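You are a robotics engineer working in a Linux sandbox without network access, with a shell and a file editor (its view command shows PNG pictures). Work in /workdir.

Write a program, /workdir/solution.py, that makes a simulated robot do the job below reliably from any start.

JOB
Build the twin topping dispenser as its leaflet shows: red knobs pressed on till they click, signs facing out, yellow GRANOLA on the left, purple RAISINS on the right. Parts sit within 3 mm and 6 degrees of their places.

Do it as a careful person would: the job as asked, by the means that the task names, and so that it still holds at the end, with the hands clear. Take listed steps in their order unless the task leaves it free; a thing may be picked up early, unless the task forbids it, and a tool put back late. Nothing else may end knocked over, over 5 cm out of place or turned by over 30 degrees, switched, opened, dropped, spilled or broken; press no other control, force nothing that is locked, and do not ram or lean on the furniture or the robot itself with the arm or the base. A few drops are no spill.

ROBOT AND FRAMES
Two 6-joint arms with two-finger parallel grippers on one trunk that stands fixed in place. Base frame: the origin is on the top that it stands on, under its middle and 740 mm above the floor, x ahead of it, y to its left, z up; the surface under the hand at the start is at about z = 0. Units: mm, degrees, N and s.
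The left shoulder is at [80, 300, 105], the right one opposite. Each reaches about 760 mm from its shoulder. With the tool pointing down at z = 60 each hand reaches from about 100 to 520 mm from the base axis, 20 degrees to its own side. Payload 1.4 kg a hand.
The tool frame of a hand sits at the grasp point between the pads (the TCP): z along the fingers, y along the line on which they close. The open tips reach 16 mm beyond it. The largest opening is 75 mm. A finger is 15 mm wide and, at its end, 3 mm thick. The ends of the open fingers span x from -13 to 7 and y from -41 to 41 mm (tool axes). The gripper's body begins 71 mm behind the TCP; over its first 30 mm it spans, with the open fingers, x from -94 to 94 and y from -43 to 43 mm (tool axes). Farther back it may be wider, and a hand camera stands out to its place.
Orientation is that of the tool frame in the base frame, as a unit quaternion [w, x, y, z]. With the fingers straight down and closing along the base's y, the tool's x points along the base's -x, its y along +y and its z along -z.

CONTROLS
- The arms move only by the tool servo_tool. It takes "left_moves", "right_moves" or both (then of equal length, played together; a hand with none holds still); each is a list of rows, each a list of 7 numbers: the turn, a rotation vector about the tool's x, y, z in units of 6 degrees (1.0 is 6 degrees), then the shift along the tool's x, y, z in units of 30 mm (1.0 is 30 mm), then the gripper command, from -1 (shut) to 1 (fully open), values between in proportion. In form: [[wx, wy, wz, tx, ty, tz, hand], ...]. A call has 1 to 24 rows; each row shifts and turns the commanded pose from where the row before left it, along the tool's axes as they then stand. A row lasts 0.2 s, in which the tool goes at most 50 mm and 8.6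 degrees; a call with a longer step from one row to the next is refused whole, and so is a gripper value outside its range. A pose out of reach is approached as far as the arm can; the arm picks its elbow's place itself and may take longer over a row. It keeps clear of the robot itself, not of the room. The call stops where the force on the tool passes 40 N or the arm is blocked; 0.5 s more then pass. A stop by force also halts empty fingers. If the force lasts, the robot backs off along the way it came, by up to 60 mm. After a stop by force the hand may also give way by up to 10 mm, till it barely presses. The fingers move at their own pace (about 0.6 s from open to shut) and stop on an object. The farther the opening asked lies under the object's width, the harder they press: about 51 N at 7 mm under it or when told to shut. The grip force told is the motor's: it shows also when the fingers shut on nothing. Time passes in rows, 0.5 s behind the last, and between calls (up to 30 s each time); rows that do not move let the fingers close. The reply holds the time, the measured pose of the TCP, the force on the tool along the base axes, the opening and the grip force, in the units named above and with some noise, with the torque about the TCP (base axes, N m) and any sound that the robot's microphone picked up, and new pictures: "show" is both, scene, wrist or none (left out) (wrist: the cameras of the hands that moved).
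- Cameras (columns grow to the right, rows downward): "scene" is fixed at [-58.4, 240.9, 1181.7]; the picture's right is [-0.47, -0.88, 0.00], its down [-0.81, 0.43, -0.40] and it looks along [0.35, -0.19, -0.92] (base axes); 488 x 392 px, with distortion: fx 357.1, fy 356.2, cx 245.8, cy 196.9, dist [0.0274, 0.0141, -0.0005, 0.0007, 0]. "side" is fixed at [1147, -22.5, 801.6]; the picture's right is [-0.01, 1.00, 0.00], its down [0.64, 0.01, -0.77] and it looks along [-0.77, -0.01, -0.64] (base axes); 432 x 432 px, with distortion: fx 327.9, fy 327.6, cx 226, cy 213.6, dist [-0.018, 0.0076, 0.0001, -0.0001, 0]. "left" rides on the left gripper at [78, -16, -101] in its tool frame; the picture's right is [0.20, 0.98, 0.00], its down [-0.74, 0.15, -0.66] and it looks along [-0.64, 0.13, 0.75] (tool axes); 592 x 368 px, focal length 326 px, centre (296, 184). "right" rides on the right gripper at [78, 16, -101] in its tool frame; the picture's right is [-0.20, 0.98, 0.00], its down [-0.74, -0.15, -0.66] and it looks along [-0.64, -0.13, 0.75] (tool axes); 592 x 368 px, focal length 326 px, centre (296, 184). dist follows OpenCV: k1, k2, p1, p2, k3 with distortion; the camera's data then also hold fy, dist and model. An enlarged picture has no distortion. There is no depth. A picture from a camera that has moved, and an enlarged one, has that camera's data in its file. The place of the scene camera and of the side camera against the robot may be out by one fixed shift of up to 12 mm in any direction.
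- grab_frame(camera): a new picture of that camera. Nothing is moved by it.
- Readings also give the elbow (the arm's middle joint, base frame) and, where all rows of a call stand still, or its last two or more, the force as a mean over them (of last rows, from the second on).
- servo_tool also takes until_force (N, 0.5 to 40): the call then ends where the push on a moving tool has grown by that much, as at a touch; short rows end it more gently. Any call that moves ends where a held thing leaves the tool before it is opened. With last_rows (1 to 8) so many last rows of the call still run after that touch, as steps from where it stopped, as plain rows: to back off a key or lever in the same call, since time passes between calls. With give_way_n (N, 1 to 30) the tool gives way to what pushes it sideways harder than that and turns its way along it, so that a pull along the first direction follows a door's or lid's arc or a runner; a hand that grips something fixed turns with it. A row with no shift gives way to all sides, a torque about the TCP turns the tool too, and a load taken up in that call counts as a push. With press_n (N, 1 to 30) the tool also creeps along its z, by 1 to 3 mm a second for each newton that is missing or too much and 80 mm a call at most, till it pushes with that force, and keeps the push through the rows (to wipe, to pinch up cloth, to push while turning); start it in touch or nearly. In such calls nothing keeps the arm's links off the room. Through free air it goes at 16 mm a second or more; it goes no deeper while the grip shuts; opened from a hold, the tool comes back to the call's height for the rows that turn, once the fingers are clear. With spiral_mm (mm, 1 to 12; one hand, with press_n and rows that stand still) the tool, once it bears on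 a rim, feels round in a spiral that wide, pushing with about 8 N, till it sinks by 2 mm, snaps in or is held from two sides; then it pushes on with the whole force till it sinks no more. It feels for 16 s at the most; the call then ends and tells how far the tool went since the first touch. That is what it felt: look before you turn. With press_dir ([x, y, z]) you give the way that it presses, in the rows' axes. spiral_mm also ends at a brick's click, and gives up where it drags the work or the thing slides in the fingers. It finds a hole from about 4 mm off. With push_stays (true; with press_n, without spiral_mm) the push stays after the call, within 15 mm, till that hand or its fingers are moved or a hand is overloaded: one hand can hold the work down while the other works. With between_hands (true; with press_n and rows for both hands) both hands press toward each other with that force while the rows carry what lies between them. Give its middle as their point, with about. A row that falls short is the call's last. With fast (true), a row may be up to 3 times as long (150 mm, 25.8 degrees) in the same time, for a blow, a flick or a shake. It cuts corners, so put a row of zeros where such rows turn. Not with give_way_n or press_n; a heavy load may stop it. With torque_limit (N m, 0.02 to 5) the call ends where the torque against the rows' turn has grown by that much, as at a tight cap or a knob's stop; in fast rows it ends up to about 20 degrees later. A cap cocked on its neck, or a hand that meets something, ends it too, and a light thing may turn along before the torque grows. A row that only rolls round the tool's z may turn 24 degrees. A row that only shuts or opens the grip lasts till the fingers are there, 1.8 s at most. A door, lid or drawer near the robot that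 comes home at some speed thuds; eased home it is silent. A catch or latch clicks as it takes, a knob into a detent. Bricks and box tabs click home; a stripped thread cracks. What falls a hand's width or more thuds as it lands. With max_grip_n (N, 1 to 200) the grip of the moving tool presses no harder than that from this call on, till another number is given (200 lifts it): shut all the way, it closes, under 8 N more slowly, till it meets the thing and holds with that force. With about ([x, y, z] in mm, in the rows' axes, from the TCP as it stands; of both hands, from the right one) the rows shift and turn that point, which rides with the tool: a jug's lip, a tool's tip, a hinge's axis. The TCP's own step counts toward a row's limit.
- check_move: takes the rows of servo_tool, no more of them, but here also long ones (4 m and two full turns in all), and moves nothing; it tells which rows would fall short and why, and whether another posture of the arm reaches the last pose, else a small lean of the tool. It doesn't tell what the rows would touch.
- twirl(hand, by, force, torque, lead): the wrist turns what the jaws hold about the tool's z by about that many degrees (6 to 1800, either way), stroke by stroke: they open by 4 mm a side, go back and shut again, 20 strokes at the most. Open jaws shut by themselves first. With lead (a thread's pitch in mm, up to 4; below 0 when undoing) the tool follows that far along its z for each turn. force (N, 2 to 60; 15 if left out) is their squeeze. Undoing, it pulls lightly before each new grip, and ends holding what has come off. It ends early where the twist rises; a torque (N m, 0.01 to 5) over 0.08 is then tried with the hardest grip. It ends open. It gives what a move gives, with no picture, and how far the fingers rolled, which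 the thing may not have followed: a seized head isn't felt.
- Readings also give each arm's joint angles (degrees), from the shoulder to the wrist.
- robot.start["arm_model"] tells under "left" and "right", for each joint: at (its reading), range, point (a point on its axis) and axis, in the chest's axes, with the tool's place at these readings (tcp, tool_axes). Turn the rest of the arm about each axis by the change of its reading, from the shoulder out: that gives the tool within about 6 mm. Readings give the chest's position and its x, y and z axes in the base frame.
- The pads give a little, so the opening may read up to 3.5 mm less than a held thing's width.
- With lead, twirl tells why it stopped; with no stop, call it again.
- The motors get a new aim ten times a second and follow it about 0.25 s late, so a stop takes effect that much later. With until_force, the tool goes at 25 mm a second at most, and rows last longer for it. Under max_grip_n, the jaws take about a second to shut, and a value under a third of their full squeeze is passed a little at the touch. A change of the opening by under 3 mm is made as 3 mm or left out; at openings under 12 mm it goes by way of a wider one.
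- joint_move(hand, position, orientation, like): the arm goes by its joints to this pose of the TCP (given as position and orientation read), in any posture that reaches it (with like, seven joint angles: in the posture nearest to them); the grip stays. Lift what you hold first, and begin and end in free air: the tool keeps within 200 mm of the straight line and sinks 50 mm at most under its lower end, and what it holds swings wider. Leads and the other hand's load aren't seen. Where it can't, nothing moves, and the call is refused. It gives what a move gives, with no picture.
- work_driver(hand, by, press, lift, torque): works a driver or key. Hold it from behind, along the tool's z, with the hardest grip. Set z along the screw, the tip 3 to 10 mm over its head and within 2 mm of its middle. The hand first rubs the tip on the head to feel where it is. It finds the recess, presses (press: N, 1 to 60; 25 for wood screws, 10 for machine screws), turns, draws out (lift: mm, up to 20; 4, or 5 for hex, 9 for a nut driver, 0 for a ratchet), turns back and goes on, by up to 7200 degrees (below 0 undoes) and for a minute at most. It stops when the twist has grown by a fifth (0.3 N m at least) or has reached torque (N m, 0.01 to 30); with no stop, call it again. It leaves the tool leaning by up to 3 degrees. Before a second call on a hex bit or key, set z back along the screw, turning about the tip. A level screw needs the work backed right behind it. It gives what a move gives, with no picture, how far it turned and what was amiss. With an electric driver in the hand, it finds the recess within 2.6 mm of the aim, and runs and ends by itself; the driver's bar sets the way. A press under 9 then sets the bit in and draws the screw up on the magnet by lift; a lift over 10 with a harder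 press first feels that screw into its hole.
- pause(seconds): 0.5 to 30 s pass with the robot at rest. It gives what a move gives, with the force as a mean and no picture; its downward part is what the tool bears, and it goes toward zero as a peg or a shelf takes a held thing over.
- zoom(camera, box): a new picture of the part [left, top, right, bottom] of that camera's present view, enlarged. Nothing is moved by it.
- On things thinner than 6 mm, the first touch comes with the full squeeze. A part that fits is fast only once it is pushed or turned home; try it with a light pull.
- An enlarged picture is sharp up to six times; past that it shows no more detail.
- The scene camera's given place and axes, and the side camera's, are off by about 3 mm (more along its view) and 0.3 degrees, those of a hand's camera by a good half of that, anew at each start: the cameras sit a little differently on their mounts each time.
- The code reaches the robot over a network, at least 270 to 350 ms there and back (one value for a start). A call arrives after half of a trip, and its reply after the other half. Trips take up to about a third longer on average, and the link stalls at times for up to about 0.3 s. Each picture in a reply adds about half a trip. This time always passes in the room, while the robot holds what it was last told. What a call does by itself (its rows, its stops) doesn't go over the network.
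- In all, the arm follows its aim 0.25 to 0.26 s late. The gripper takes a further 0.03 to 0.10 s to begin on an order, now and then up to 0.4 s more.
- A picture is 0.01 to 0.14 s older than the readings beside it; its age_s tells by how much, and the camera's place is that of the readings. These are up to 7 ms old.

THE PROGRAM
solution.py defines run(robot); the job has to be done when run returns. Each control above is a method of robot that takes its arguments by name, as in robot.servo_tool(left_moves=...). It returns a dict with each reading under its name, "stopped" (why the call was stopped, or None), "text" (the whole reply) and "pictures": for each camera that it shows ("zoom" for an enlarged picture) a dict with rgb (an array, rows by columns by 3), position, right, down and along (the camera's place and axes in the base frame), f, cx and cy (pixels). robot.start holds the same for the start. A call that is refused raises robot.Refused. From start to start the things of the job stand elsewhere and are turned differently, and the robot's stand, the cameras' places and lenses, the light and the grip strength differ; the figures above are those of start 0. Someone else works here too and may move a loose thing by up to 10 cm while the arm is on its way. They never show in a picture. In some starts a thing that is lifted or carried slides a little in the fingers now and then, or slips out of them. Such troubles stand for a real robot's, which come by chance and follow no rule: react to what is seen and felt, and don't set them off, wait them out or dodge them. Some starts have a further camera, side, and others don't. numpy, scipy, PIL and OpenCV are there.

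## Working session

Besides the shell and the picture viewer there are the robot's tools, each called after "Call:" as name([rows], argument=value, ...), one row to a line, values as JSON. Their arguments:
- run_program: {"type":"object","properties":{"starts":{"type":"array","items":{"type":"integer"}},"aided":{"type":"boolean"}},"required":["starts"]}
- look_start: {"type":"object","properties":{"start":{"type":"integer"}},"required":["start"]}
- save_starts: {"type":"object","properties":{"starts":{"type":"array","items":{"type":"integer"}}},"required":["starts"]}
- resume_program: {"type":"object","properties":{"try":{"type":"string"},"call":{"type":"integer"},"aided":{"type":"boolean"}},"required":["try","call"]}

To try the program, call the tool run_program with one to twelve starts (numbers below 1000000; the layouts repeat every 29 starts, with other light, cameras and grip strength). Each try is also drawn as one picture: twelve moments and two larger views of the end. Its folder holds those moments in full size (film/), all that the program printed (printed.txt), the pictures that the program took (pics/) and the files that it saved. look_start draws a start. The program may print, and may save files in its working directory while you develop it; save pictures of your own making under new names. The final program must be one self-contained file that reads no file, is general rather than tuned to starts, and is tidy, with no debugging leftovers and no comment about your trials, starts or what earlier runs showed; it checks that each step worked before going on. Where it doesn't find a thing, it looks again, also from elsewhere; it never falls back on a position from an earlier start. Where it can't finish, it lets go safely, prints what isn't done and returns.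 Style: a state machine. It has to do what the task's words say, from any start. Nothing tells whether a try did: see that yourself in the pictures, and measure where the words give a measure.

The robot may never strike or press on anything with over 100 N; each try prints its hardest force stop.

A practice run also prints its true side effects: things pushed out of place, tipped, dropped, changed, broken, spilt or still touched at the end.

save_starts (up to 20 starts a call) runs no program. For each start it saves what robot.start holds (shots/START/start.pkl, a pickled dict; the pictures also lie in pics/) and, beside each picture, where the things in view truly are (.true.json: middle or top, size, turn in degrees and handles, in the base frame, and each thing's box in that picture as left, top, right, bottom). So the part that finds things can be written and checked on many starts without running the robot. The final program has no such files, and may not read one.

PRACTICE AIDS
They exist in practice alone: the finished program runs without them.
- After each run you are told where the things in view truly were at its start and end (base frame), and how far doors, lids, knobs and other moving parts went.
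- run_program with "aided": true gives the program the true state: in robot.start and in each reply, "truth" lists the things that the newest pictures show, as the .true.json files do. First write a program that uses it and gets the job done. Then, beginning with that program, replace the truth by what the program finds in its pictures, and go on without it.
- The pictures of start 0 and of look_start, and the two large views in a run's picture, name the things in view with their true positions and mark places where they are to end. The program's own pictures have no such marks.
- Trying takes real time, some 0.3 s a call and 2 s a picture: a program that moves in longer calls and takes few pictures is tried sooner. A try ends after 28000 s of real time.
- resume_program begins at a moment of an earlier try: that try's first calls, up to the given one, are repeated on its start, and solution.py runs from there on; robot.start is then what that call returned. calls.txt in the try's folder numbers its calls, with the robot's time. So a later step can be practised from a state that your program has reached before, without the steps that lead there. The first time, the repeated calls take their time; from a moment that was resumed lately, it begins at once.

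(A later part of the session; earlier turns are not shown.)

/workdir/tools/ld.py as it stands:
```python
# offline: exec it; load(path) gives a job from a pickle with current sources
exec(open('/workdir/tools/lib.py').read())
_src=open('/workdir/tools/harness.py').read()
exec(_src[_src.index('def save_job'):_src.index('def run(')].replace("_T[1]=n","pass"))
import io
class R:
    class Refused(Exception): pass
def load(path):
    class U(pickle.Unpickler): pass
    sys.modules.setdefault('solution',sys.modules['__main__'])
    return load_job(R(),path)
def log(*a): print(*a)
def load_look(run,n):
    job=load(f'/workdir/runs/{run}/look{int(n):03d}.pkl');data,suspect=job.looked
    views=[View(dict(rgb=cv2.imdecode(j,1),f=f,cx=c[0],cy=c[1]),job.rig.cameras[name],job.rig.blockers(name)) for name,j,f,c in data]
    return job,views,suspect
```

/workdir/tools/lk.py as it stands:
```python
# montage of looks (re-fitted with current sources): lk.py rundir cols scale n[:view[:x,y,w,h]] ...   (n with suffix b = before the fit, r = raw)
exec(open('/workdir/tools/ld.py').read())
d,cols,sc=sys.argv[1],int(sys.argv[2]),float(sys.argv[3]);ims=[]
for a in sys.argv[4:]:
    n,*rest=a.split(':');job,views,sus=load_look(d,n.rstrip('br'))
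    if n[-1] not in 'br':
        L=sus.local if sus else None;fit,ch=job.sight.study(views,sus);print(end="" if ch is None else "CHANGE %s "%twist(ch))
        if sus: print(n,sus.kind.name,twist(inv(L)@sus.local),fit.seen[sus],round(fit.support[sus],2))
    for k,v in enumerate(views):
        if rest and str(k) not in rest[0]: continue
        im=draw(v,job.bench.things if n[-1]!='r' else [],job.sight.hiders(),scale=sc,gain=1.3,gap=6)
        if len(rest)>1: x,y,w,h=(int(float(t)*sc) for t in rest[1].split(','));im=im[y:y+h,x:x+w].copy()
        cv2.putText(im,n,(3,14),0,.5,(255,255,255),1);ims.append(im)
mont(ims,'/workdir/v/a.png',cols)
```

```bash
cd /workdir; sed -n 278,308p src/j_job.py; cat tools/harness.py 2>/dev/null | head -200; ls tools; cat tools/fn.sh tools/sm.sh tools/mk.sh
```

```text
            return min(moves[pair].cost, 999) + 0.99 * min(costs + [99]) - 0.5 * pair[0].relays * (len(moves) > 1)

        totals = {}
        for pair in sorted(moves, key=total):
            if total(pair) < min(totals.values(), default=np.inf) - 2:
                totals[pair] = total(pair, foresee=True)
        thing, self.station = min(totals, key=totals.get)
        self.move = moves[thing, self.station]
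        return self.begin(lambda: plan_move(self.bench, thing, self.station), self.approach, self.choose)

    def begin(self, plan, onward, again):
        """Go on with the planned move, or first with one that makes room for it."""
        thing = self.move.thing
        if self.move.cost > CRAMPED:
            clearing = plan_clearing(self.bench, plan, self.move.cost, thing, self.station)
            if clearing:
                self.move, self.station, onward = clearing, None, self.approach
        if not np.isfinite(self.move.cost) and thing.parent is self.bench.stand:
            print(f"the {thing.kind.name} may not sit well, and no hand gets at it")
            thing.station, thing.stuck = self.station, True
            return again
        if not np.isfinite(self.move.cost):
            raise Setback(f"no hand can bring the {thing.kind.name} to its place")
        return onward if self.permitted(onward == self.approach) else again

    def permitted(self, taking):
        move = self.move
        source = [moved(move.thing.pose, offset) @ move.hold for offset in LIFT[0, [0, -1]]]
        return self.allowed(self.way_tools(move.hold)) and (not taking or self.allowed(source))

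    def way_tools(self, hold):

# ---- development harness: logging, overlays, state pickles, resume
import io,os,sys,traceback
_LOG=open('log.txt','w',buffering=1);_T=[0.,0]
def log(*a): _LOG.write('%6.1f c%d '%tuple(_T)+' '.join(x if isinstance(x,str) else np.array2string(np.asarray(x,float),precision=1,suppress_small=True,floatmode='fixed') for x in a)+'\n')
_print=print
def print(*a): log('PRINT',' '.join(map(str,a)))
_call=Rig.call
class TimeUp(BaseException): pass
_reply=[None];_truth=[]
_lim=[1800.,time.time(),None]
def _call2(s,control,**k):
    if _lim[2] is None: _lim[2]=_T[0] if _T[0] else s.robot.start['t']
    if _T[0]-_lim[2]>_lim[0] or time.time()-_lim[1]>1.6*_lim[0]+200: raise TimeUp()
    r=_call(s,control,**k);_T[0]=r.get('t',_T[0]);_T[1]+=1;_reply[0]=r
    if r.get('truth'): _truth.append(r['truth']);del _truth[:-60]
    if r.get('stopped'): log('STOP',r['stopped'])
    if control=='servo_tool' and 'out of reach' in r['text'] or control=='check_move' and 'fall short: row' in r['text']: log('TEXT',' | '.join(l for l in r['text'].split('\n') if 'reach' in l or 'short' in l)[:400])
    for w in('heard','slid','slip'):
        for l in r['text'].split('\n'):
            if w in l and not l.startswith('stopped'): log('HEARD',l[:200]);break
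    if control=='servo_tool':
        for h,a in s.arms.items():
            if h+'_moves' in k: _last[h]=len(k[h+'_moves'])
    return r
_last={};Rig.call=_call2
def _lag(a):
    g=a.reading_at(a.goal);return np.r_[rotvec(g@inv(a.reading)),g[:3,3]-a.reading[:3,3]]
_moves=[];_play=Rig.play
def _play2(s,paths,**k):
    q0={a:a.q for a in paths};r=_play(s,paths,**k)
    for a,p in paths.items(): _moves.append((a.name,len(p),q0[a],a.goal,a.q,inverse(inv(a.shoulder)@a.aim),a.heading,a.trim,_lag(a),a.stray(),a.load is not None,_job[0].state.__name__ if _job[0] else ''))
    for a,p in paths.items(): log('   mv',a.name[0],'n%d'%len(p),'lag',_lag(a),'F',a.force,'gap %.1f'%a.gap)
    return r
Rig.play=_play2
_study=Sight.study;_n=[0];_job=[None]
def _study2(s,views,suspect=None):
    _n[0]+=1;names={id(c):n for n,c in s.rig.cameras.items()}
    data=[(names[id(v.camera)],cv2.imencode('.jpg',v.rgb,[1,97,cv2.IMWRITE_JPEG_SAMPLING_FACTOR,cv2.IMWRITE_JPEG_SAMPLING_FACTOR_444])[1],v.f,v.centre+.5) for v in views]
    _job[0].looked=(data,suspect);save_job(_job[0],'look%03d.pkl'%_n[0]);_job[0].looked=None
    t0=time.process_time();L=suspect.local if suspect else None
    fit,ch=_study(s,views,suspect)
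    if ch is not None: log("  CHANGE",twist(ch))
    log('  look%d'%_n[0],'+'.join(names[id(v.camera)][:2] for v in views),'%.1fs'%(time.process_time()-t0),*(['d',twist(inv(L)@suspect.local),'*%d/%.2f'%(fit.seen[suspect],fit.support[suspect])] if suspect else []),' '.join('%s %d/%.2f'%(t.kind.name[:3],fit.seen[t],fit.support[t]) for t in fit.things if fit.seen[t]>25 and t is not suspect and (fit.support[t]<.36 or t.kind.name=='stand')))
    return fit,ch
Sight.study=_study2
_pan=Rig.panorama
def _pan2(s,*a):
    v=_pan(s,*a)
    if not os.path.exists('pano.pkl') and _T[1]<30: pickle.dump(dict(pic=png(dict(rgb=v.rgb,f=v.f,cx=v.centre[0]+.5,cy=v.centre[1]+.5)),start=dict(s.robot.start),q={h:a.q for h,a in s.arms.items()}),open('pano.pkl','wb'))
    return v
Rig.panorama=_pan2
_note=Job.note
def _note2(s,e):
    if not isinstance(e,Setback): log('CRASH',traceback.format_exc()[-900:]);_conf['crashes']=_conf.get('crashes',0)+1
    if _conf.get('crashes',0)>2: raise TimeUp()
    _note(s,e)
Job.note=_note2
_miss=Job.miss
def _miss2(s,o):
    m=_miss(s,o);t=s.move.thing;P=t.kind.twin(s.place(o),t.pose);R=s.bench.stand.pose[:3,:3]
    log('  miss',o,'%.2f'%m,np.r_[rotvec(t.pose@inv(P))@R,(t.pose-P)[:3,3]@R]);return m
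Job.miss=_miss2
def true_of(thing,back=4,within=40):
    for ts in _truth[::-1][:back]:
        c=[t for t in ts if TRUE_KIND.get(t['name'])==thing.kind.name and norm(t['centre']-thing.middle)<within]
        if c: return min(c,key=lambda t:norm(t['centre']-thing.middle))
def true_seat(job,thing):
    t,S=true_of(thing),true_of(job.bench.stand,20)
    if not t or not S: return 'TRUE ?'
    T=flat(*S['centre'][:2],S['yaw']);N=T@shift(STATIONS[job.station if thing.station is None else thing.station],0,0)@thing.kind.seat
    return 'TRUE %s yaw %.0f tilt %.0f'%(((t['centre']-apply(N,thing.shape.middle))@T[:3,:3]).round(1),wrap(t['yaw']-S['yaw'],90),t['tilt'])
_judge=Job.judge
def _judge2(s,thing):
    S=s.bench.seat(thing.kind,thing.station);log('PRINT',thing.kind.name,'%d:'%thing.station,twist(inv(S)@thing.kind.twin(thing.pose,S)),true_seat(s,thing) if _truth else '')
    return _judge(s,thing)
Job.judge=_judge2
_accept=Sight.accept
def _accept2(s,fit):
    new=[t for t in fit.things if not t.proven and fit.seen[t]>10]
    if new: log('  proof',' '.join('%s%s %d/%.2f'%(t.kind.name[:3],'' if not _truth or t.kind.name in('rack','leaflet') or true_of(t,60,15) else '?',fit.seen[t],fit.support[t]) for t in new))
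    return _accept(s,fit)
Sight.accept=_accept2
_add=Sight.add
def _add2(s,kind,pose):
    _add(s,kind,pose);t=s.bench.things[-1];log('  ADD',kind.name,t.middle,'%.2f'%_worth.get(pose.tobytes(),0),'' if not _truth or kind.name in('rack','leaflet','knob') or true_of(t,60,25) else 'PHANTOM?')
Sight.add=_add2
_rate=Sight.rate;_worth={}
def _rate2(s,*a):
    w,p=_rate(s,*a);_worth[p.tobytes()]=w
    if len(a)>4: log('  RATE',a[1].name,'%.2f'%w)
    return w,p
Sight.rate=_rate2
_forget=Sight.forget
def _forget2(s,t): log('  FORGET',t.kind.name,t.middle);_forget(s,t)
Sight.forget=_forget2
_letter=Sight.lettering
def _letter2(s,view,sign):
    r=_letter(s,view,sign);cv2.imwrite('sign%d.png'%_T[1],view.rgb[...,::-1]);t=true_of(sign)
    log('  LETTER',str(r),'yaw %.0f true %s'%(yaw_of(sign.pose),t and t['yaw']));return r
Sight.lettering=_letter2
def save_job(job,path):
    class P(pickle.Pickler):
        def persistent_id(s,o):
            if o is job.rig.robot: return 'robot'
            if isinstance(o,Site): return 'N' if path.startswith('look') else None
            if isinstance(o,Kind): return 'K'+o.name
            if isinstance(o,Shape): return 'S'+next((n for n,k in job.bench.kinds.items() if k.shape is o),'')
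            if isinstance(o,type) and o.__name__ in globals() and globals()[o.__name__] is o: return 'C'+o.__name__
            if o is job.bench.chart.distances: return 'N'
            if o is job.bench.chart.cells:
                if _chart[0] is not o: _chart[:]=o,os.path.abspath('chart%d.npz'%_T[1]);np.savez_compressed(_chart[1],cells=o)
                return 'H'+_chart[1]
    job.sight.views,vs=[],job.sight.views;job.sight.overview,ov=None,job.sight.overview
    old=job.state;job.state=old.__name__ if old else None;tr=job.__dict__.pop('trouble',None)
    with open(path,'wb') as f: P(f).dump(job.__dict__ and (job,_T[1]))
    job.state=old;job.trouble=tr;job.sight.views=vs;job.sight.overview=ov
_chart=[None,None];_KF=[]
def load_job(robot,path):
    if not _KF: _KF.extend((make_kinds(),finger_shape()))
    K,F=_KF;ch=[]
    class U(pickle.Unpickler):
        def persistent_load(s,i):
            if i=='robot': return robot
            if i=='N': return None
            if i[0]=='H': ch.append(i[1:]);return None
            return K[i[1:]] if i[0]=='K' else globals()[i[1:]] if i[0]=='C' else K[i[1:]].shape if i[1:] else F
    job,n=U(open(path,'rb')).load();job.state=getattr(job,job.state) if job.state else None;_T[1]=n
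    for k,v in dict(hold=None,mishaps=0,fumbles=0,blind_spots=[],reviews=0,snaps=np.inf).items(): job.__dict__.setdefault(k,v)
    job.rig.__dict__.setdefault('snaps',0);job.sight.views=[];job.sight.overview=None;job.sight.__dict__.setdefault('phantoms',[])
    for t in job.bench.things+job.bench.lost: t.__dict__.setdefault('proven',True);t.__dict__.setdefault('tumbled',False);t.__dict__.setdefault('stuck',False);t.__dict__.setdefault('unread',t.kind.name in SIGNS)
    if not isinstance(job.bench.chart,Chart): job.bench.chart=Chart(job.rig.cameras['scene'])
    if ch:
        z=np.load(ch[0]);c=job.bench.chart
        if 'cells' in z: c.cells=z['cells'];_chart[:]=c.cells,ch[0]
        else:
            v=View(dict(rgb=np.zeros((8,8,3),np.uint8),f=float(z['f']),cx=z['c'][0]+.5,cy=z['c'][1]+.5),job.rig.cameras['scene'])
            grid=np.dstack([np.moveaxis(np.indices(c.SIZE),0,-1)*c.CELL+c.LOW,np.zeros(c.SIZE)]);c.cells=cv2.remap(np.uint8(np.where(z['d']>0,1,2)),np.float32(v.project(grid)[0]),None,cv2.INTER_NEAREST,borderValue=2)
            for a in job.rig.arms.values(): a.trim=np.zeros(6)
        c.measure()
    return job
def _reduce(self,protocol): return _new,(type(self),),self.__dict__
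def _new(c): return c.__new__(c)
def report(job):
    b=job.bench
    if not b.all('stand'): return
    for t in b.things:
        if t.station is not None:
            N=b.stand.pose@shift(STATIONS[t.station],0,0)@t.kind.seat;P=t.kind.twin(t.pose,N)
            log('END',t.kind.name,str(t.station),(P[:3,3]-N[:3,3])@b.stand.pose[:3,:3],'%.1f'%apart(P,N)[1])
def drive(job,until=lambda:False):
    while job.state and not until():
        m=job.move;name=job.state.__name__
        log('==',name,*([m.thing.kind.name,m.arm.name,'st %s'%job.station,'relay' if m.target.station is None else '','cost %.1f w %.0f'%(m.cost,m.width),m.way[0],m.way[-1]] if m and name not in('choose','survey','finish','search','read_signs','review','confirm') else []),'cpu %.0f'%time.process_time())
        if name in('choose','line_up','carry','release','brace','press','insert'): save_job(job,'job%d.pkl'%_T[1])
        if name=='choose' and job.open_seats() and job.open_seats()[0][0]==_conf.get('stop'): break
        job.step()
        if time.time()-_lim[1]>1.6*_lim[0]+200: raise TimeUp()
def truth(*names):
    for t in _reply[0].get('truth') or []:
        if any(n in t['name'] for n in names): log('TRUTH',t['name'],t['centre'],'yaw %s tilt %s'%(t['yaw'],t['tilt']),*[k+str(v) for k,v in t.items() if k not in('name','centre','yaw','tilt','size','box','foot_top_z')])
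def snap(job,name,cam,points=None):
    cv2.imwrite(name+'.png',job.rig.view(cam,points).rgb[...,::-1])
_conf={}
def run(robot):
    _conf.update(eval(open('/workdir/tools/conf.txt').read()));conf=_conf
    resume=conf.get('resume') if robot.start['t']>0 else None
    if isinstance(resume,list): resume=min(resume,key=lambda p:abs(p[0]-robot.start['t']))[1]
    globals()['STEPS']=tuple(s for s in STEPS if s[0] not in conf.get('skip',()))
    if robot.start.get('truth'): _truth.append(robot.start['truth'])
    job=load_job(robot,resume) if resume else Job(robot)
    _job[0]=job;_lim[:]=conf.get('tmax',1800),time.time(),robot.start['t'];_T[0]=robot.start['t'];_reply[0]=robot.start
    try:
        if 'experiment' in globals(): experiment(job)
        else: drive(job)
    except TimeUp:
        log('TIMEUP');_print('TIMEUP')
    except Exception:
        log('CRASH',traceback.format_exc());_print(traceback.format_exc()[-600:])
    pickle.dump(_moves,open('moves.pkl','wb'));save_job(job,'job_end.pkl');report(job)
    log('RSS %d MB'%(__import__('resource').getrusage(0).ru_maxrss/1024))
    _print('placed',sum(t.station is not None for t in job.bench.things),'cpu %.0f'%time.process_time(),'calls',_T[1])
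all29.sh
armdata.pkl
build.sh
c1.py
conf.txt
dev.py
dims.json
fake.py
fn.sh
harness.py
ld.py
lib.py
lk.py
mk.sh
mont.py
pv.py
sm.sh
sub.py
t1.py
t2.py
t3.py
t4.py
t5.py
t6.py
t7.py
t8.py
t9.py
tl.sh
truth.pkl
w1.py
w2.py
w3.py
w4.py
x1.py
x2.py
x3.py
x4.py
L () 
{ 
    grep -v "END" runs/$1/log.txt | awk -v a=$2 -v b=$3 '$1>=a && $1<=b' | grep -v "${4:-  mv }" | cut -c1-${5:-150} | sed 's/  */ /g'
}
#!/bin/bash
# sm.sh run : summary (prints, sounds, stops, crashes) of each log
for d in /workdir/runs/$1*; do echo "--- $(basename $d) $(tail -1 <(grep -v ' END \|RSS' $d/log.txt) | cut -c1-60)"; grep "PRINT\|PHANTOM\|FORGET\|HEARD\|STOP\|CRASH\|TIMEUP\|Error" $d/log.txt | grep -v "PRINT [a-z]* \[" | sed 's/PRINT //;s/HEARD heard://;s/  */ /g;s/\.[0-9] c[0-9]*//' | cut -c1-110 | head -${2:-40} | tr '\n' '|'; echo; done
#!/bin/bash
# dev build: tools/mk.sh "conf dict" [experiment.py]
cd /workdir; echo "${1:-{\}}" > tools/conf.txt; cat src/[a-y]_*.py tools/dev.py tools/harness.py $2 > solution.py; python -m py_compile solution.py
```

```bash
cd /workdir; . tools/fn.sh; tools/sm.sh 031 30 | cut -c1-1500; L 031_start36 840 1010 | cut -c1-170
```

```text
--- 031_start29 1154.4 c622    mv r n36 lag [-0.3 -0.2 -0.2  2.8  1.7  4.3] 
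 187 pan 0: [ 0.1 -0.1 -0.4 0.4 0.2 -0.3] TRUE [-0.7 0.1 0.5] yaw 0 tilt 0| 261 pan 1: [-0.1 0.3 -0.4 -0.3 0.1 -0.4] TRUE [-0.5 0. 0.5] yaw 0 tilt 0| 320 chute 1: [-0.0 -0.0 0.0 -0.1 0.2 -0.1] TRUE [ 0.1 0.5 -0.4] yaw 33 tilt 0| 375 chute 0: [ 0.0 -0.1 -0.0 -0.2 -0.9 -0.2] TRUE [-0.1 -0.5 -0.4] yaw -43 tilt 0| 427 housing 0: [-0.0 -0.0 0.0 -0.4 -0.2 -0.3] TRUE [-0.1 -0.5 -0.4] yaw 0 tilt 0| 473 housing 1: [ 0.1 -0.0 -0.2 0.6 -0.1 -0.2] TRUE [ 0.1 -0.5 -0.4] yaw 0 tilt 0| 527 wheel 0: [-0.0 0.0 -0.3 0.5 0.9 -0.3] TRUE [ 0.4 2.1 -0.6] yaw 0 tilt 90| 544 grasp: the fingers shut to 47.8 mm| 570 FORGET wheel [485.3 72.8 20.4]| 619 thud, thud| 623 ADD wheel [ 243.5 -596.5 20.3] 0.77 PHANTOM?| 642 approach: the wheel isn't where it was| 642 FORGET wheel [ 233.3 -589.2 20.3]| 816 ADD wheel [ 681.9 -803.7 20.3] 0.74 PHANTOM?| 821 confirm: the wheel isn't where it was| 821 FORGET wheel [ 678.6 -818.2 20.3]| 991 ADD wheel [ 477.6 -599.8 20.3] 0.80 PHANTOM?| 996 confirm: the wheel isn't where it was| 996 FORGET wheel [ 511.4 -601.9 20.3]|1054 ADD wheel [ 72.6 -582.1 20.3] 0.74 PHANTOM?|1058 confirm: the wheel isn't where it was|1058 FORGET wheel [ 75.0 -603.1 20.3]|1064 ADD wheel [ 197.9 -597.7 20.3] 0.73 PHANTOM?|1075 confirm: the wheel isn't where it was|1075 FORGET wheel [ 198.0 -597.9 20.3]|1093 ADD wheel [ 291.9 -646.2 20.3] 0.75 PHANTOM?|1097 confirm: the wheel isn't where it was|1097 FORGET wheel [ 309.1 -660.1 20.3]|1139 not done: wheel and the steps that follow|
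--- 031_start33 2007.2 c1485    mv r n17 lag [-0.1 -0.4 -0.8  0.6 -1.7  1.7]
 127 grasp: the right arm is held back| 273 pan 1: [ 0.1 0.6 -0.4 0.3 -17.5 -0.8] TRUE [ 0.2 -16.9 0.4] yaw -1 tilt 0| 296 pan 1: [-0.2 0.3 -0.8 -0.1 -0.5 -0.8] TRUE [-0.9 -0.9 0.4] yaw 0 tilt 0| 404 pan 0: [ 0.1 0.2 0.1 0.2 -0.1 -0.1] TRUE [ 0.8 -1. 0.4] yaw 1 tilt 0| 453 chute 0: [ 0.0 0.1 -0.0 -0.9 -0.8 -0.5] TRUE [-1. -1.7 -0.4] yaw -42 tilt 0| 541 chute 1: [-0.0 0.1 -0.0 0.2 -0.7 -0.3] TRUE [ 0.2 -0.4 -0.4] yaw -13 tilt 0| 588 housing 1: [-0.1 -0.1 0.2 0.6 -0.6 -0.2] TRUE [ 0.2 -0.4 -0.4] yaw 1 tilt 0| 629 housing 0: [ 0.1 0.1 -0.2 0.5 -0.3 -0.2] TRUE [ 0.9 -1.5 -0.4] yaw 0 tilt 0| 680 wheel 1: [-0.1 0.0 0.2 0.6 -0.0 -0.3] TRUE [ 1.9 0.2 -0.6] yaw 1 tilt 90| 717 wheel 0: [-0.2 0.0 0.0 0.7 0.2 -0.4] TRUE [ 1.6 -0. -0.6] yaw 0 tilt 90| 888 snap|1034 snap|1101 hopper 0: [-0.2 0.1 -0.2 -0.2 0.1 0.0] TRUE [ 0.2 -1.7 -0.6] yaw 1 tilt 0|1197 hopper 1: [-0.1 0.1 -0.2 0.4 -0.8 0.4] TRUE [ 1.5 -1.4 -0.6] yaw 0 tilt 0|1319 granola 0: [-0.3 -0.2 -0.1 1.2 -1.0 0.0] TRUE [ 1.5 -1.9 0. ] yaw 1 tilt 0|1550 withdraw: the raisins doesn't go in|1745 withdraw: the raisins doesn't go in|1785 line_up: the hopper seems out of its seat|1814 FORGET raisins [194.9 101.9 19.2]|1840 hopper 1: [-8.3 0.2 1.9 0.9 -0.6 4.6] TRUE [ 1.7 10.6 3.4] yaw 2 tilt 8|1897 hopper 1: [-0.0 0.0 0.3 -0.5 0.3 0.1] TRUE [ 0.3 1.5 -0.6] yaw 1 tilt 0|1903 choose: no hand can bring the raisins to its place|1926 choose: no hand can bring the raisins to its place|1926 choose: no hand can bring the raisins to its place|1926
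--- 031_start36 1541.0 c968    mv r n16 lag [ 0.1  0.2  0.2 -3.4  2.4 -0.2] 
 192 pan 0: [-0.3 0.6 -0.5 -0.8 -1.2 0.0] TRUE [-0.7 0.5 0.4] yaw 0 tilt 0| 270 pan 1: [-0.1 -0.0 -0.2 0.2 -0.2 -0.3] TRUE [ 0.2 -0.7 0.4] yaw -1 tilt 0| 326 chute 1: [ 0.1 0.1 0.0 -0.4 0.1 -0.2] TRUE [-0.5 0. -0.4] yaw 14 tilt 0| 349 grasp: the move stopped: out of reach| 351 back_off: the move stopped: out of reach| 353 back_off: the move stopped: out of reach| 486 chute 0: [ 0.0 0.0 0.0 -0.5 0.0 -0.1] TRUE [-0.4 1.1 -0.4] yaw 3 tilt 0| 501 approach: the housing isn't where it was| 501 FORGET housing [ 189.6 -261.7 20.0]| 609 housing 0: [-0.1 0.1 -0.1 -0.3 -0.7 -0.4] TRUE [-0.5 0.1 -0.4] yaw -1 tilt 0| 693 housing 1: [ 0.1 0.0 -0.2 0.7 0.7 -0.4] TRUE [ 0.6 0.9 -0.4] yaw -1 tilt 0| 756 wheel 0: [-0.2 0.0 -0.0 0.9 -0.6 -0.4] TRUE [ 0.3 0.4 -0.6] yaw 0 tilt 90| 813 wheel 1: [-0.2 -0.0 -0.4 -0.3 -0.4 -0.3] TRUE [ 0.3 0.3 -0.6] yaw -1 tilt 90| 935 withdraw: the knob doesn't go in| 939 back_off: the right arm is held back| 945 back_off: the right arm is held back| 971 FORGET stand [258.8 -51.6 54.1]|1004 carry: the right arm is held back|1049 carry: the right arm is held back|1063 survey: the left arm is held back|1087 lay_aside: the right arm is held back|1110 lay_aside: the right arm is held back|1114 back_off: the right arm is held back|1117 back_off: the right arm is held back|1145 lay_aside: the right arm is held back|1176 lay_aside: the right arm is held back|1205 lay_aside: the right arm is held back|1231 lay_aside: the right arm is held back|1257 lay_aside: the right arm 
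--- 031_start38 1042.9 c738    mv r n17 lag [-0.6 -0.1  0.2 -2.3  2.4  3.5] 
 249 pan 1: [ 0.3 -0.3 -0.3 -0.4 0.2 -0.3] TRUE [-0.5 -1. 0.4] yaw 0 tilt 0| 372 pan 0: [-0.3 -0.3 0.2 -0.1 -0.5 -0.6] TRUE [0.3 0.1 0.4] yaw 0 tilt 0| 418 chute 1: [-0.1 0.1 0.0 0.2 0.3 -0.3] TRUE [ 0.1 -0.5 -0.4] yaw -16 tilt 0| 459 chute 0: [-0.2 0.2 -0.0 -0.3 0.9 -0.4] TRUE [-0.2 1.5 -0.4] yaw 20 tilt 0| 507 housing 1: [-0.1 -0.1 -0.2 -0.1 0.1 -0.2] TRUE [ 0.1 -0.5 -0.4] yaw 0 tilt 0| 565 housing 0: [ 0.2 -0.1 -0.1 -0.1 0.0 -0.4] TRUE [-0.1 -0.5 -0.4] yaw 0 tilt 0| 637 wheel 0: [ 0.2 -0.0 -0.2 -0.3 0.1 -0.2] TRUE [ 0.4 1.1 -0.6] yaw -1 tilt 90| 744 wheel 1: [ 0.1 -0.0 -0.0 -0.7 0.2 -0.2] TRUE [-0.4 0.9 -0.6] yaw 0 tilt 90| 885 snap| 900 choose: no hand can bring the knob to its place| 923 FORGET knob [754.6 -86.6 14.5]| 939 choose: no hand can bring the knob to its place| 951 choose: no hand can bring the knob to its place| 951 choose: no hand can bring the knob to its place| 951 choose: no hand can bring the knob to its place| 951 choose: no hand can bring the knob to its place| 951 choose: no hand can bring the knob to its place| 951 choose: no hand can bring the knob to its place| 951 choose: no hand can bring the knob to its place| 951 choose: no hand can bring the knob to its place| 951 choose: no hand can bring the knob to its place| 951 choose: no hand can bring the knob to its place| 951 choose: no hand can bring the knob to its place| 951 choose: no hand can bring the knob to its place| 951 choose: no hand can bring the knob to its place| 951 choose: no hand can 
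--- 031_start41  467.8 c375    mv r n17 lag [ 0.4 -0.2  0.1 -1.1 -2.2 -1.1] 
 245 pan 0: [ 0.7 -0.1 0.9 -0.1 -0.5 0.1] TRUE [ 0.3 -1. 0.4] yaw 2 tilt 0| 333 STOP stopped in row 1 (right hand): the held thing left the tool; the commanded pose is now the measured | 333 carry: the move stopped: stopped in row 1 (right hand): the held thing left the tool; the commanded pose | 333 FORGET pan [190.5 -79.0 26.9]| 366 choose: no hand can bring the pan to its place| 378 choose: no hand can bring the pan to its place| 378 choose: no hand can bring the pan to its place| 378 choose: no hand can bring the pan to its place| 378 choose: no hand can bring the pan to its place| 378 choose: no hand can bring the pan to its place| 378 choose: no hand can bring the pan to its place| 378 choose: no hand can bring the pan to its place| 378 choose: no hand can bring the pan to its place| 378 choose: no hand can bring the pan to its place| 378 choose: no hand can bring the pan to its place| 378 choose: no hand can bring the pan to its place| 378 choose: no hand can bring the pan to its place| 378 choose: no hand can bring the pan to its place| 378 choose: no hand can bring the pan to its place| 378 choose: no hand can bring the pan to its place| 378 not done: pan and the steps that follow|
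--- 031_start46 2269.4 c1549 PRINT give_up: the left arm is held back
 229 pan 0: [-0.1 -0.2 -0.9 0.4 0.6 -0.5] TRUE [0.3 0.1 0.4] yaw 0 tilt 0| 235 confirm: the housing isn't where it was| 235 FORGET housing [ 279.1 -244.8 20.0]| 287 approach: the left arm is held back| 333 approach: the left arm is held back| 460 pan 1: [ 0.4 0.2 1.8 -1.0 -0.5 -0.0] TRUE [1.4 1.1 0.4] yaw 1 tilt 0| 520 chute 0: [ 0.2 0.1 0.0 0.0 1.0 -0.0] TRUE [ 0.9 0.6 -0.4] yaw -5 tilt 0| 572 chute 1: [ 0.1 -0.0 -0.0 -0.2 1.1 -0.2] TRUE [ 0. 1.5 -0.4] yaw -32 tilt 0| 633 housing 1: [ 0.0 -0.1 0.2 0.1 -0.5 -0.3] TRUE [ 0.1 0.5 -0.4] yaw 1 tilt 0| 691 housing 0: [ 0.1 -0.1 -0.1 -0.9 -0.4 -0.1] TRUE [-0.1 -0.5 -0.4] yaw 0 tilt 0| 758 wheel 0: [ 0.4 -0.0 0.0 -0.6 -1.3 -0.0] TRUE [-0.4 -2. -0.6] yaw 0 tilt 90| 775 grasp: the fingers shut to 0.0 mm| 789 survey: the left arm is held back| 803 FORGET wheel [ 496.3 -110.9 20.4]| 850 STOP stopped in row 5 (right hand): the held thing left the tool; the commanded pose is now the measured | 850 carry: the move stopped: stopped in row 5 (right hand): the held thing left the tool; the commanded pose | 850 FORGET wheel [151.3 -63.8 69.9]| 959 wheel 1: [-0.0 0.0 -0.2 0.5 -0.4 -0.4] TRUE [ 0.6 1. -0.6] yaw 0 tilt 90|1135 snap|1280 snap|1399 hopper 1: [-0.0 -0.0 -0.0 0.7 -0.5 0.3] TRUE [ 0.4 -1.6 -0.6] yaw 0 tilt 0|1469 approach: the left arm is held back|1584 hopper 0: [-0.0 0.0 -0.0 -0.3 0.4 0.2] TRUE [-0.8 -1.6 -0.6] yaw 0 tilt 0|1711 granola 0: [ 0.9 0.1 -0.3 -1.0 -0.1 -0.2] TRUE [-1.3 -1.9 0. ] yaw 0 tilt 0|1854 line_up: the raisins doe
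--- 031_start49 1369.7 c931    mv r n21 lag [-0.2 -0.0 -0.2  0.9 -1.8 -2.3] 
 107 confirm: the knob isn't where it was| 107 FORGET knob [203.2 -89.1 14.5]| 213 pan 0: [ 0.1 -0.2 -1.3 1.2 0.2 -0.7] TRUE [ 0. -0.1 0.4] yaw 0 tilt 0| 235 STOP stopped in row 8 (left hand): the held thing left the tool; the commanded pose is now the measured o| 235 carry: the move stopped: stopped in row 8 (left hand): the held thing left the tool; the commanded pose i| 235 FORGET pan [467.6 479.7 260.9]| 396 pan 1: [-0.1 -0.4 -0.1 -1.0 -0.8 0.6] TRUE [-0.9 0.3 0.4] yaw 0 tilt 0| 451 chute 1: [-0.1 0.2 -0.0 0.9 -1.5 -0.3] TRUE [ 2. -1.4 -0.4] yaw -15 tilt 0| 521 chute 0: [-0.0 -0.1 -0.0 0.4 -0.7 -0.2] TRUE [ 0.9 -0.7 -0.4] yaw -25 tilt 0| 559 housing 0: [-0.1 -0.1 -0.3 0.6 0.1 -0.3] TRUE [ 1. 0.3 -0.4] yaw 0 tilt 0| 602 housing 1: [-0.2 -0.1 -0.1 -0.2 0.1 -0.3] TRUE [ 0.1 0.7 -0.4] yaw 0 tilt 0| 657 wheel 1: [-0.3 -0.0 -0.1 -0.7 0.1 -0.2] TRUE [-1.3 1.2 -0.6] yaw 0 tilt 90| 699 wheel 0: [-0.1 -0.0 -0.5 -0.5 0.5 -0.2] TRUE [-0.4 0.8 -0.6] yaw -1 tilt 90| 773 snap| 887 snap| 961 hopper 1: [-0.3 0.0 0.0 0.1 -0.8 -0.2] TRUE [-0.1 -1.4 -0.6] yaw 0 tilt 0|1063 hopper 0: [-0.4 -0.0 -0.1 -0.1 0.5 0.2] TRUE [-0.2 0.2 -0.6] yaw 0 tilt 0|1131 raisins 1: [ 0.3 -0.1 -0.9 -0.5 0.1 0.0] TRUE [-0.8 -0.6 0. ] yaw -1 tilt 0|1237 granola 0: [-0.8 0.1 -0.0 -1.2 -0.3 -0.0] TRUE [-1.8 0. 0. ] yaw -1 tilt 0|1277 cover 0: [-0.5 -0.0 0.1 -0.3 0.0 -0.2] TRUE [-0.1 -0.7 -1.1] yaw -1 tilt 0|1319 cover 1: [-0.5 0.1 0.2 -0.9 -0.5 0.1] TRUE [-1. -1.3 -1.1] yaw 0 tilt 0|1334 raisins 1: [-0.9 -0.4 -0.8 0.
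--- 031_start54 1105.9 c686    mv r n17 lag [-2.0  1.2 -0.5  6.4  9.0  6.9] 
 9 ADD pan [ 336.2 -365.5 10.8] 1.23 PHANTOM?| 201 pan 0: [-1.0 -0.6 0.3 0.2 -1.2 0.4] TRUE [-0. -0.4 0.4] yaw 0 tilt 0| 286 pan 1: [ 0.3 0.1 0.4 1.1 -0.7 -0.1] TRUE [ 2. -0.4 0.4] yaw 0 tilt 0| 340 chute 1: [-0.2 0.1 0.0 0.3 -0.5 -0.1] TRUE [ 1. -0. -0.4] yaw 9 tilt 0| 395 chute 0: [-0.2 -0.1 -0.0 -0.3 -1.2 -0.2] TRUE [-0. -1. -0.4] yaw -45 tilt 0| 440 housing 0: [-0.1 -0.0 0.0 -0.1 -0.4 -0.3] TRUE [-0. -1. -0.4] yaw 0 tilt 0| 500 housing 1: [-0.1 -0.1 0.1 -0.3 -0.0 -0.3] TRUE [ 0. -0. -0.4] yaw 0 tilt 0| 552 wheel 0: [ 0.1 -0.0 -0.3 -0.4 -0.2 -0.1] TRUE [-0. -0.5 -0.6] yaw 0 tilt 90| 603 wheel 1: [-0.2 0.0 -1.1 1.9 -0.4 -0.0] TRUE [ 1. -0.5 -0.6] yaw 0 tilt 90| 709 snap| 836 STOP stopped in row 5 (left hand): the force on the tool passed its limit at 43 N (the readings are from | 836 snap| 836 press: the move stopped: stopped in row 5 (left hand): the force on the tool passed its limit at 43 N (th| 839 recover: the left arm is held back| 848 back_off: the left arm is held back| 857 back_off: the left arm is held back| 872 survey: the move stopped: out of reach| 887 survey: the right arm is held back| 894 back_off: the right arm is held back| 905 back_off: the right arm is held back| 915 back_off: the right arm is held back| 917 back_off: the move stopped: out of reach| 928 survey: the right arm is held back| 931 back_off: the right arm is held back| 935 back_off: the right arm is held back| 938 back_off: the right arm is held back| 942 back_off: the right arm is held back| 
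 845.0 c548 == carry knob right st 1 cost 1.9 w 41 [ 0.0 -32.0 0.0] [ 0.0 -4.0 0.0] cpu 83
 845.0 c549 look100 ri 0.1s d [ 0.6 -0.2 -0.0 0.2 -0.0 -0.2] *52/0.73 
 851.6 c553 CHANGE [-0.6 0.5 -0.0 -0.2 -0.3 -2.1]
 851.6 c553 look101 ri 0.1s d [-0.2 -0.0 0.0 -0.0 -0.2 0.1] *52/0.28 
 851.6 c554 CHANGE [-0.6 0.6 0.1 0.2 -1.7 -1.8]
 851.6 c554 look102 ri+si 0.1s d [-0.2 0.0 -0.0 -0.1 0.1 -0.0] *88/0.42 sta 108/0.46
 860.7 c556 == line_up knob right st 1 cost 1.6 w 41 [ 0.0 -32.0 0.0] [ 0.0 -4.0 0.0] cpu 83
 862.0 c560 look103 ri+le+sc 0.3s d [ 0.1 -0.3 0.0 0.1 0.3 -0.0] *177/0.62 sta 542/0.58
 862.0 c560 miss [ 0.0 -32.0 0.0] 0.79 [ 0.4 0.0 0.6 -0.0 0.1 1.0]
 862.0 c560 == line_up knob right st 1 cost 1.6 w 41 [ 0.0 -32.0 0.0] [ 0.0 -4.0 0.0] cpu 84
 867.9 c566 look104 ri+le+sc 0.3s d [-0.0 -0.1 -0.2 -0.0 0.2 -0.0] *168/0.61 sta 570/0.57
 867.9 c566 miss [ 0.0 -18.0 0.0] 0.75 [ 0.3 0.0 0.4 -1.0 -0.2 0.5]
 870.8 c570 look105 ri+le+sc 0.3s d [ 0.0 -0.1 -0.2 0.1 0.1 -0.0] *167/0.60 sta 563/0.57
 870.8 c570 miss [ 0.0 -18.0 0.0] 0.43 [ 0.3 0.0 0.2 -0.1 0.3 0.6]
 870.8 c570 == insert knob right st 1 cost 1.6 w 41 [ 0.0 -32.0 0.0] [ 0.0 -4.0 0.0] cpu 84
 877.5 c573 == brace knob right st 1 cost 1.6 w 41 [ 0.0 -32.0 0.0] [ 0.0 -4.0 0.0] cpu 84
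 882.4 c577 look106 le 0.2s d [ 0.0 -0.0 0.1 0.0 0.0 0.0] *112/0.68 
 891.8 c584 == press knob right st 1 cost 1.6 w 41 [ 0.0 -32.0 0.0] [ 0.0 -4.0 0.0] cpu 85
 931.0 c616 CHANGE [-7.1 -3.9 -0.9 1.6 -2.6 0.5]
 931.0 c616 look107 ri+sc+le 0.3s d [-1.1 -0.5 0.1 0.2 -0.6 0.2] *155/0.23 sta 563/0.61 whe 154/0.18
 931.0 c616 == withdraw knob right st 1 cost 1.6 w 41 [ 0.0 -32.0 0.0] [ 0.0 -4.0 0.0] cpu 86
 935.4 c617 PRINT withdraw: the knob doesn't go in
 935.4 c617 == recover knob right st 1 cost 1.6 w 41 [ 0.0 -32.0 0.0] [ 0.0 -4.0 0.0] cpu 86
 939.9 c619 PRINT back_off: the right arm is held back
 945.8 c621 PRINT back_off: the right arm is held back
 950.3 c623 == survey cpu 86
 971.5 c640 FORGET stand [258.8 -51.6 54.1]
 971.5 c640 ADD stand [265.4 -53.3 54.0] 1.05 
 971.5 c640 == carry knob right st 1 cost 1.6 w 41 [ 0.0 -32.0 0.0] [ 0.0 -4.0 0.0] cpu 88
 971.5 c641 look108 ri 0.0s d [-0.1 -0.3 -0.1 0.1 0.0 0.2] *44/0.71 
1000.9 c647 look109 ri 0.1s d [-0.1 -0.0 0.1 -0.1 -0.1 0.0] *44/0.75 
1004.1 c648 PRINT carry: the right arm is held back
1004.1 c648 == recover knob right st 1 relay cost 5.3 w 41 [ 0.0 0.0 20.0] [0.0 0.0 0.0] cpu 92
1007.0 c650 == survey cpu 92
```

```bash
cd /workdir; . tools/fn.sh; L 031_start36 870 951 xxx | cut -c1-130; python tools/lk.py 031_start36 3 1.0 105r 107r; ls runs/031_start36 | grep -v "^look\|^job\|^chart"
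```

```text
 870.8 c567 mv r n1 lag [ 0.1 0.0 0.0 -0.6 0.4 -0.2] F [-1.4 0.2 0.6] gap 40.7
 870.8 c570 look105 ri+le+sc 0.3s d [ 0.0 -0.1 -0.2 0.1 0.1 -0.0] *167/0.60 sta 563/0.57
 870.8 c570 miss [ 0.0 -18.0 0.0] 0.43 [ 0.3 0.0 0.2 -0.1 0.3 0.6]
 870.8 c570 == insert knob right st 1 cost 1.6 w 41 [ 0.0 -32.0 0.0] [ 0.0 -4.0 0.0] cpu 84
 874.7 c571 mv r n5 lag [-0.3 0.0 0.1 -0.3 0.7 -0.2] F [-0.7 -1.1 -2.5] gap 40.7
 876.4 c572 mv r n4 lag [-0.5 0.1 0.1 -0.6 0.4 -1.8] F [-0.7 0.5 0.7] gap 40.7
 877.5 c573 mv r n1 lag [-0.1 0.3 -0.2 0.3 -0.2 0.2] F [1.4 0.0 1.8] gap 40.7
 877.5 c573 == brace knob right st 1 cost 1.6 w 41 [ 0.0 -32.0 0.0] [ 0.0 -4.0 0.0] cpu 84
 881.4 c575 mv l n12 lag [-0.8 -0.1 0.1 2.3 3.0 5.8] F [ 1.5 -0.7 1.2] gap 0.0
 882.4 c576 mv l n1 lag [-1.0 -0.6 0.4 2.7 -0.2 5.0] F [ 3.8 -4.8 1.4] gap 0.0
 882.4 c577 look106 le 0.2s d [ 0.0 -0.0 0.1 0.0 0.0 0.0] *112/0.68 
 885.0 c578 mv l n5 lag [ 0.2 -0.5 -0.0 1.1 1.0 -0.4] F [ 3.2 -3.9 4.9] gap 0.0
 887.2 c580 mv l n5 lag [ 4.3 -1.0 0.0 5.0 10.6 -22.2] F [-1.6 1.1 8.1] gap 0.0
 889.6 c582 mv l n6 lag [ 10.6 -2.1 -0.6 8.8 26.4 -52.1] F [-0.8 -0.5 19.4] gap 0.0
 891.8 c584 mv l n5 lag [ 14.2 -3.5 -1.3 13.5 39.2 -69.5] F [-0.4 1.0 23.7] gap 0.0
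 891.8 c584 == press knob right st 1 cost 1.6 w 41 [ 0.0 -32.0 0.0] [ 0.0 -4.0 0.0] cpu 85
 893.4 c586 mv r n2 lag [-0.3 0.3 0.1 -0.7 -1.4 -1.0] F [-1.0 0.3 0.8] gap 40.6
 895.0 c588 mv r n2 lag [-0.8 0.7 -0.3 -0.5 -3.3 -4.3] F [-2.1 -0.9 3.1] gap 40.6
 896.4 c590 mv r n1 lag [-1.1 0.7 -0.6 0.5 -4.5 -5.8] F [-4.4 -0.4 4.5] gap 40.6
 897.8 c592 mv r n1 lag [-1.5 1.0 -0.9 0.7 -6.7 -7.4] F [-7.6 0.0 5.2] gap 40.6
 899.2 c594 mv r n1 lag [-1.6 1.1 -1.1 1.7 -7.8 -8.6] F [-9.9 -0.9 5.6] gap 40.6
 902.4 c596 mv r n10 lag [-1.7 1.3 -1.6 1.4 -9.1 -9.9] F [-12.9 0.5 2.9] gap 40.6
 905.6 c598 mv r n10 lag [ -2.0 1.2 -1.7 2.5 -10.1 -10.8] F [-14.3 0.7 8.0] gap 40.6
 909.0 c600 mv r n10 lag [ -2.2 1.1 -2.0 2.9 -11.3 -12.6] F [-15.3 0.9 6.4] gap 40.6
 912.3 c602 mv r n10 lag [ -2.6 1.3 -2.5 3.7 -13.3 -13.9] F [-16.5 -0.6 9.4] gap 40.6
 915.5 c604 mv r n10 lag [ -2.1 1.2 -3.3 4.6 -14.5 -14.6] F [-25.0 -1.0 13.0] gap 40.6
 918.7 c606 mv r n10 lag [ -1.8 1.1 -3.7 5.1 -15.9 -15.1] F [-25.1 -1.9 11.9] gap 40.6
 922.0 c608 mv r n10 lag [ -2.7 1.4 -3.4 5.3 -17.3 -17.1] F [-22.2 -1.6 13.0] gap 40.6
 925.1 c610 mv r n10 lag [ -3.8 1.3 -3.4 5.9 -19.5 -18.9] F [-28.3 -1.0 17.5] gap 40.6
 926.8 c611 mv r n4 lag [-0.2 0.2 0.3 -1.0 0.6 -1.2] F [ 0.4 1.3 -0.4] gap 40.6
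 929.0 c612 mv l n7 lag [ 0.2 -0.8 0.0 1.2 1.6 -0.4] F [-2.6 1.3 -1.3] gap 0.0
 931.0 c613 mv l n5 lag [-0.3 -0.2 -0.1 0.2 0.7 3.6] F [-4.8 4.0 -3.1] gap 0.0
 931.0 c616 CHANGE [-7.1 -3.9 -0.9 1.6 -2.6 0.5]
 931.0 c616 look107 ri+sc+le 0.3s d [-1.1 -0.5 0.1 0.2 -0.6 0.2] *155/0.23 sta 563/0.61 whe 154/0.18
 931.0 c616 == withdraw knob right st 1 cost 1.6 w 41 [ 0.0 -32.0 0.0] [ 0.0 -4.0 0.0] cpu 86
 935.4 c617 mv r n7 lag [-0.3 3.0 0.6 -8.0 -0.5 -8.9] F [ 0.4 -1.1 0.9] gap 40.6
 935.4 c617 PRINT withdraw: the knob doesn't go in
 935.4 c617 == recover knob right st 1 cost 1.6 w 41 [ 0.0 -32.0 0.0] [ 0.0 -4.0 0.0] cpu 86
 936.4 c618 mv r n1 lag [ 0.2 0.5 0.2 -2.2 0.0 -2.2] F [ 0.9 -2.0 -3.2] gap 40.6
 939.9 c619 mv r n13 lag [ -3.6 3.3 -3.5 -2.0 -21.5 -19.8] F [-13.1 2.1 9.6] gap 40.4
 939.9 c619 PRINT back_off: the right arm is held back
 941.0 c620 mv r n1 lag [-0.1 -0.2 -0.8 1.1 -1.8 -0.1] F [-5.9 -0.5 2.1] gap 40.4
 945.8 c621 mv r n20 lag [ -3.0 4.3 -2.1 -6.5 -18.1 -19.3] F [-3.9 3.4 4.3] gap 40.4
 945.8 c621 PRINT back_off: the right arm is held back
 946.9 c622 mv r n1 lag [-0.1 0.2 -0.4 -2.1 -1.7 -0.8] F [-1.6 1.3 -1.0] gap 40.4
 950.3 c623 mv r n13 lag [-0.4 -0.1 0.2 -0.7 1.5 -0.5] F [ 1.0 -2.4 -2.6] gap 40.4
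 950.3 c623 == survey cpu 86
calls.txt
film
film.png
log.txt
moves.pkl
pano.pkl
pics
printed.txt
solution.py
```

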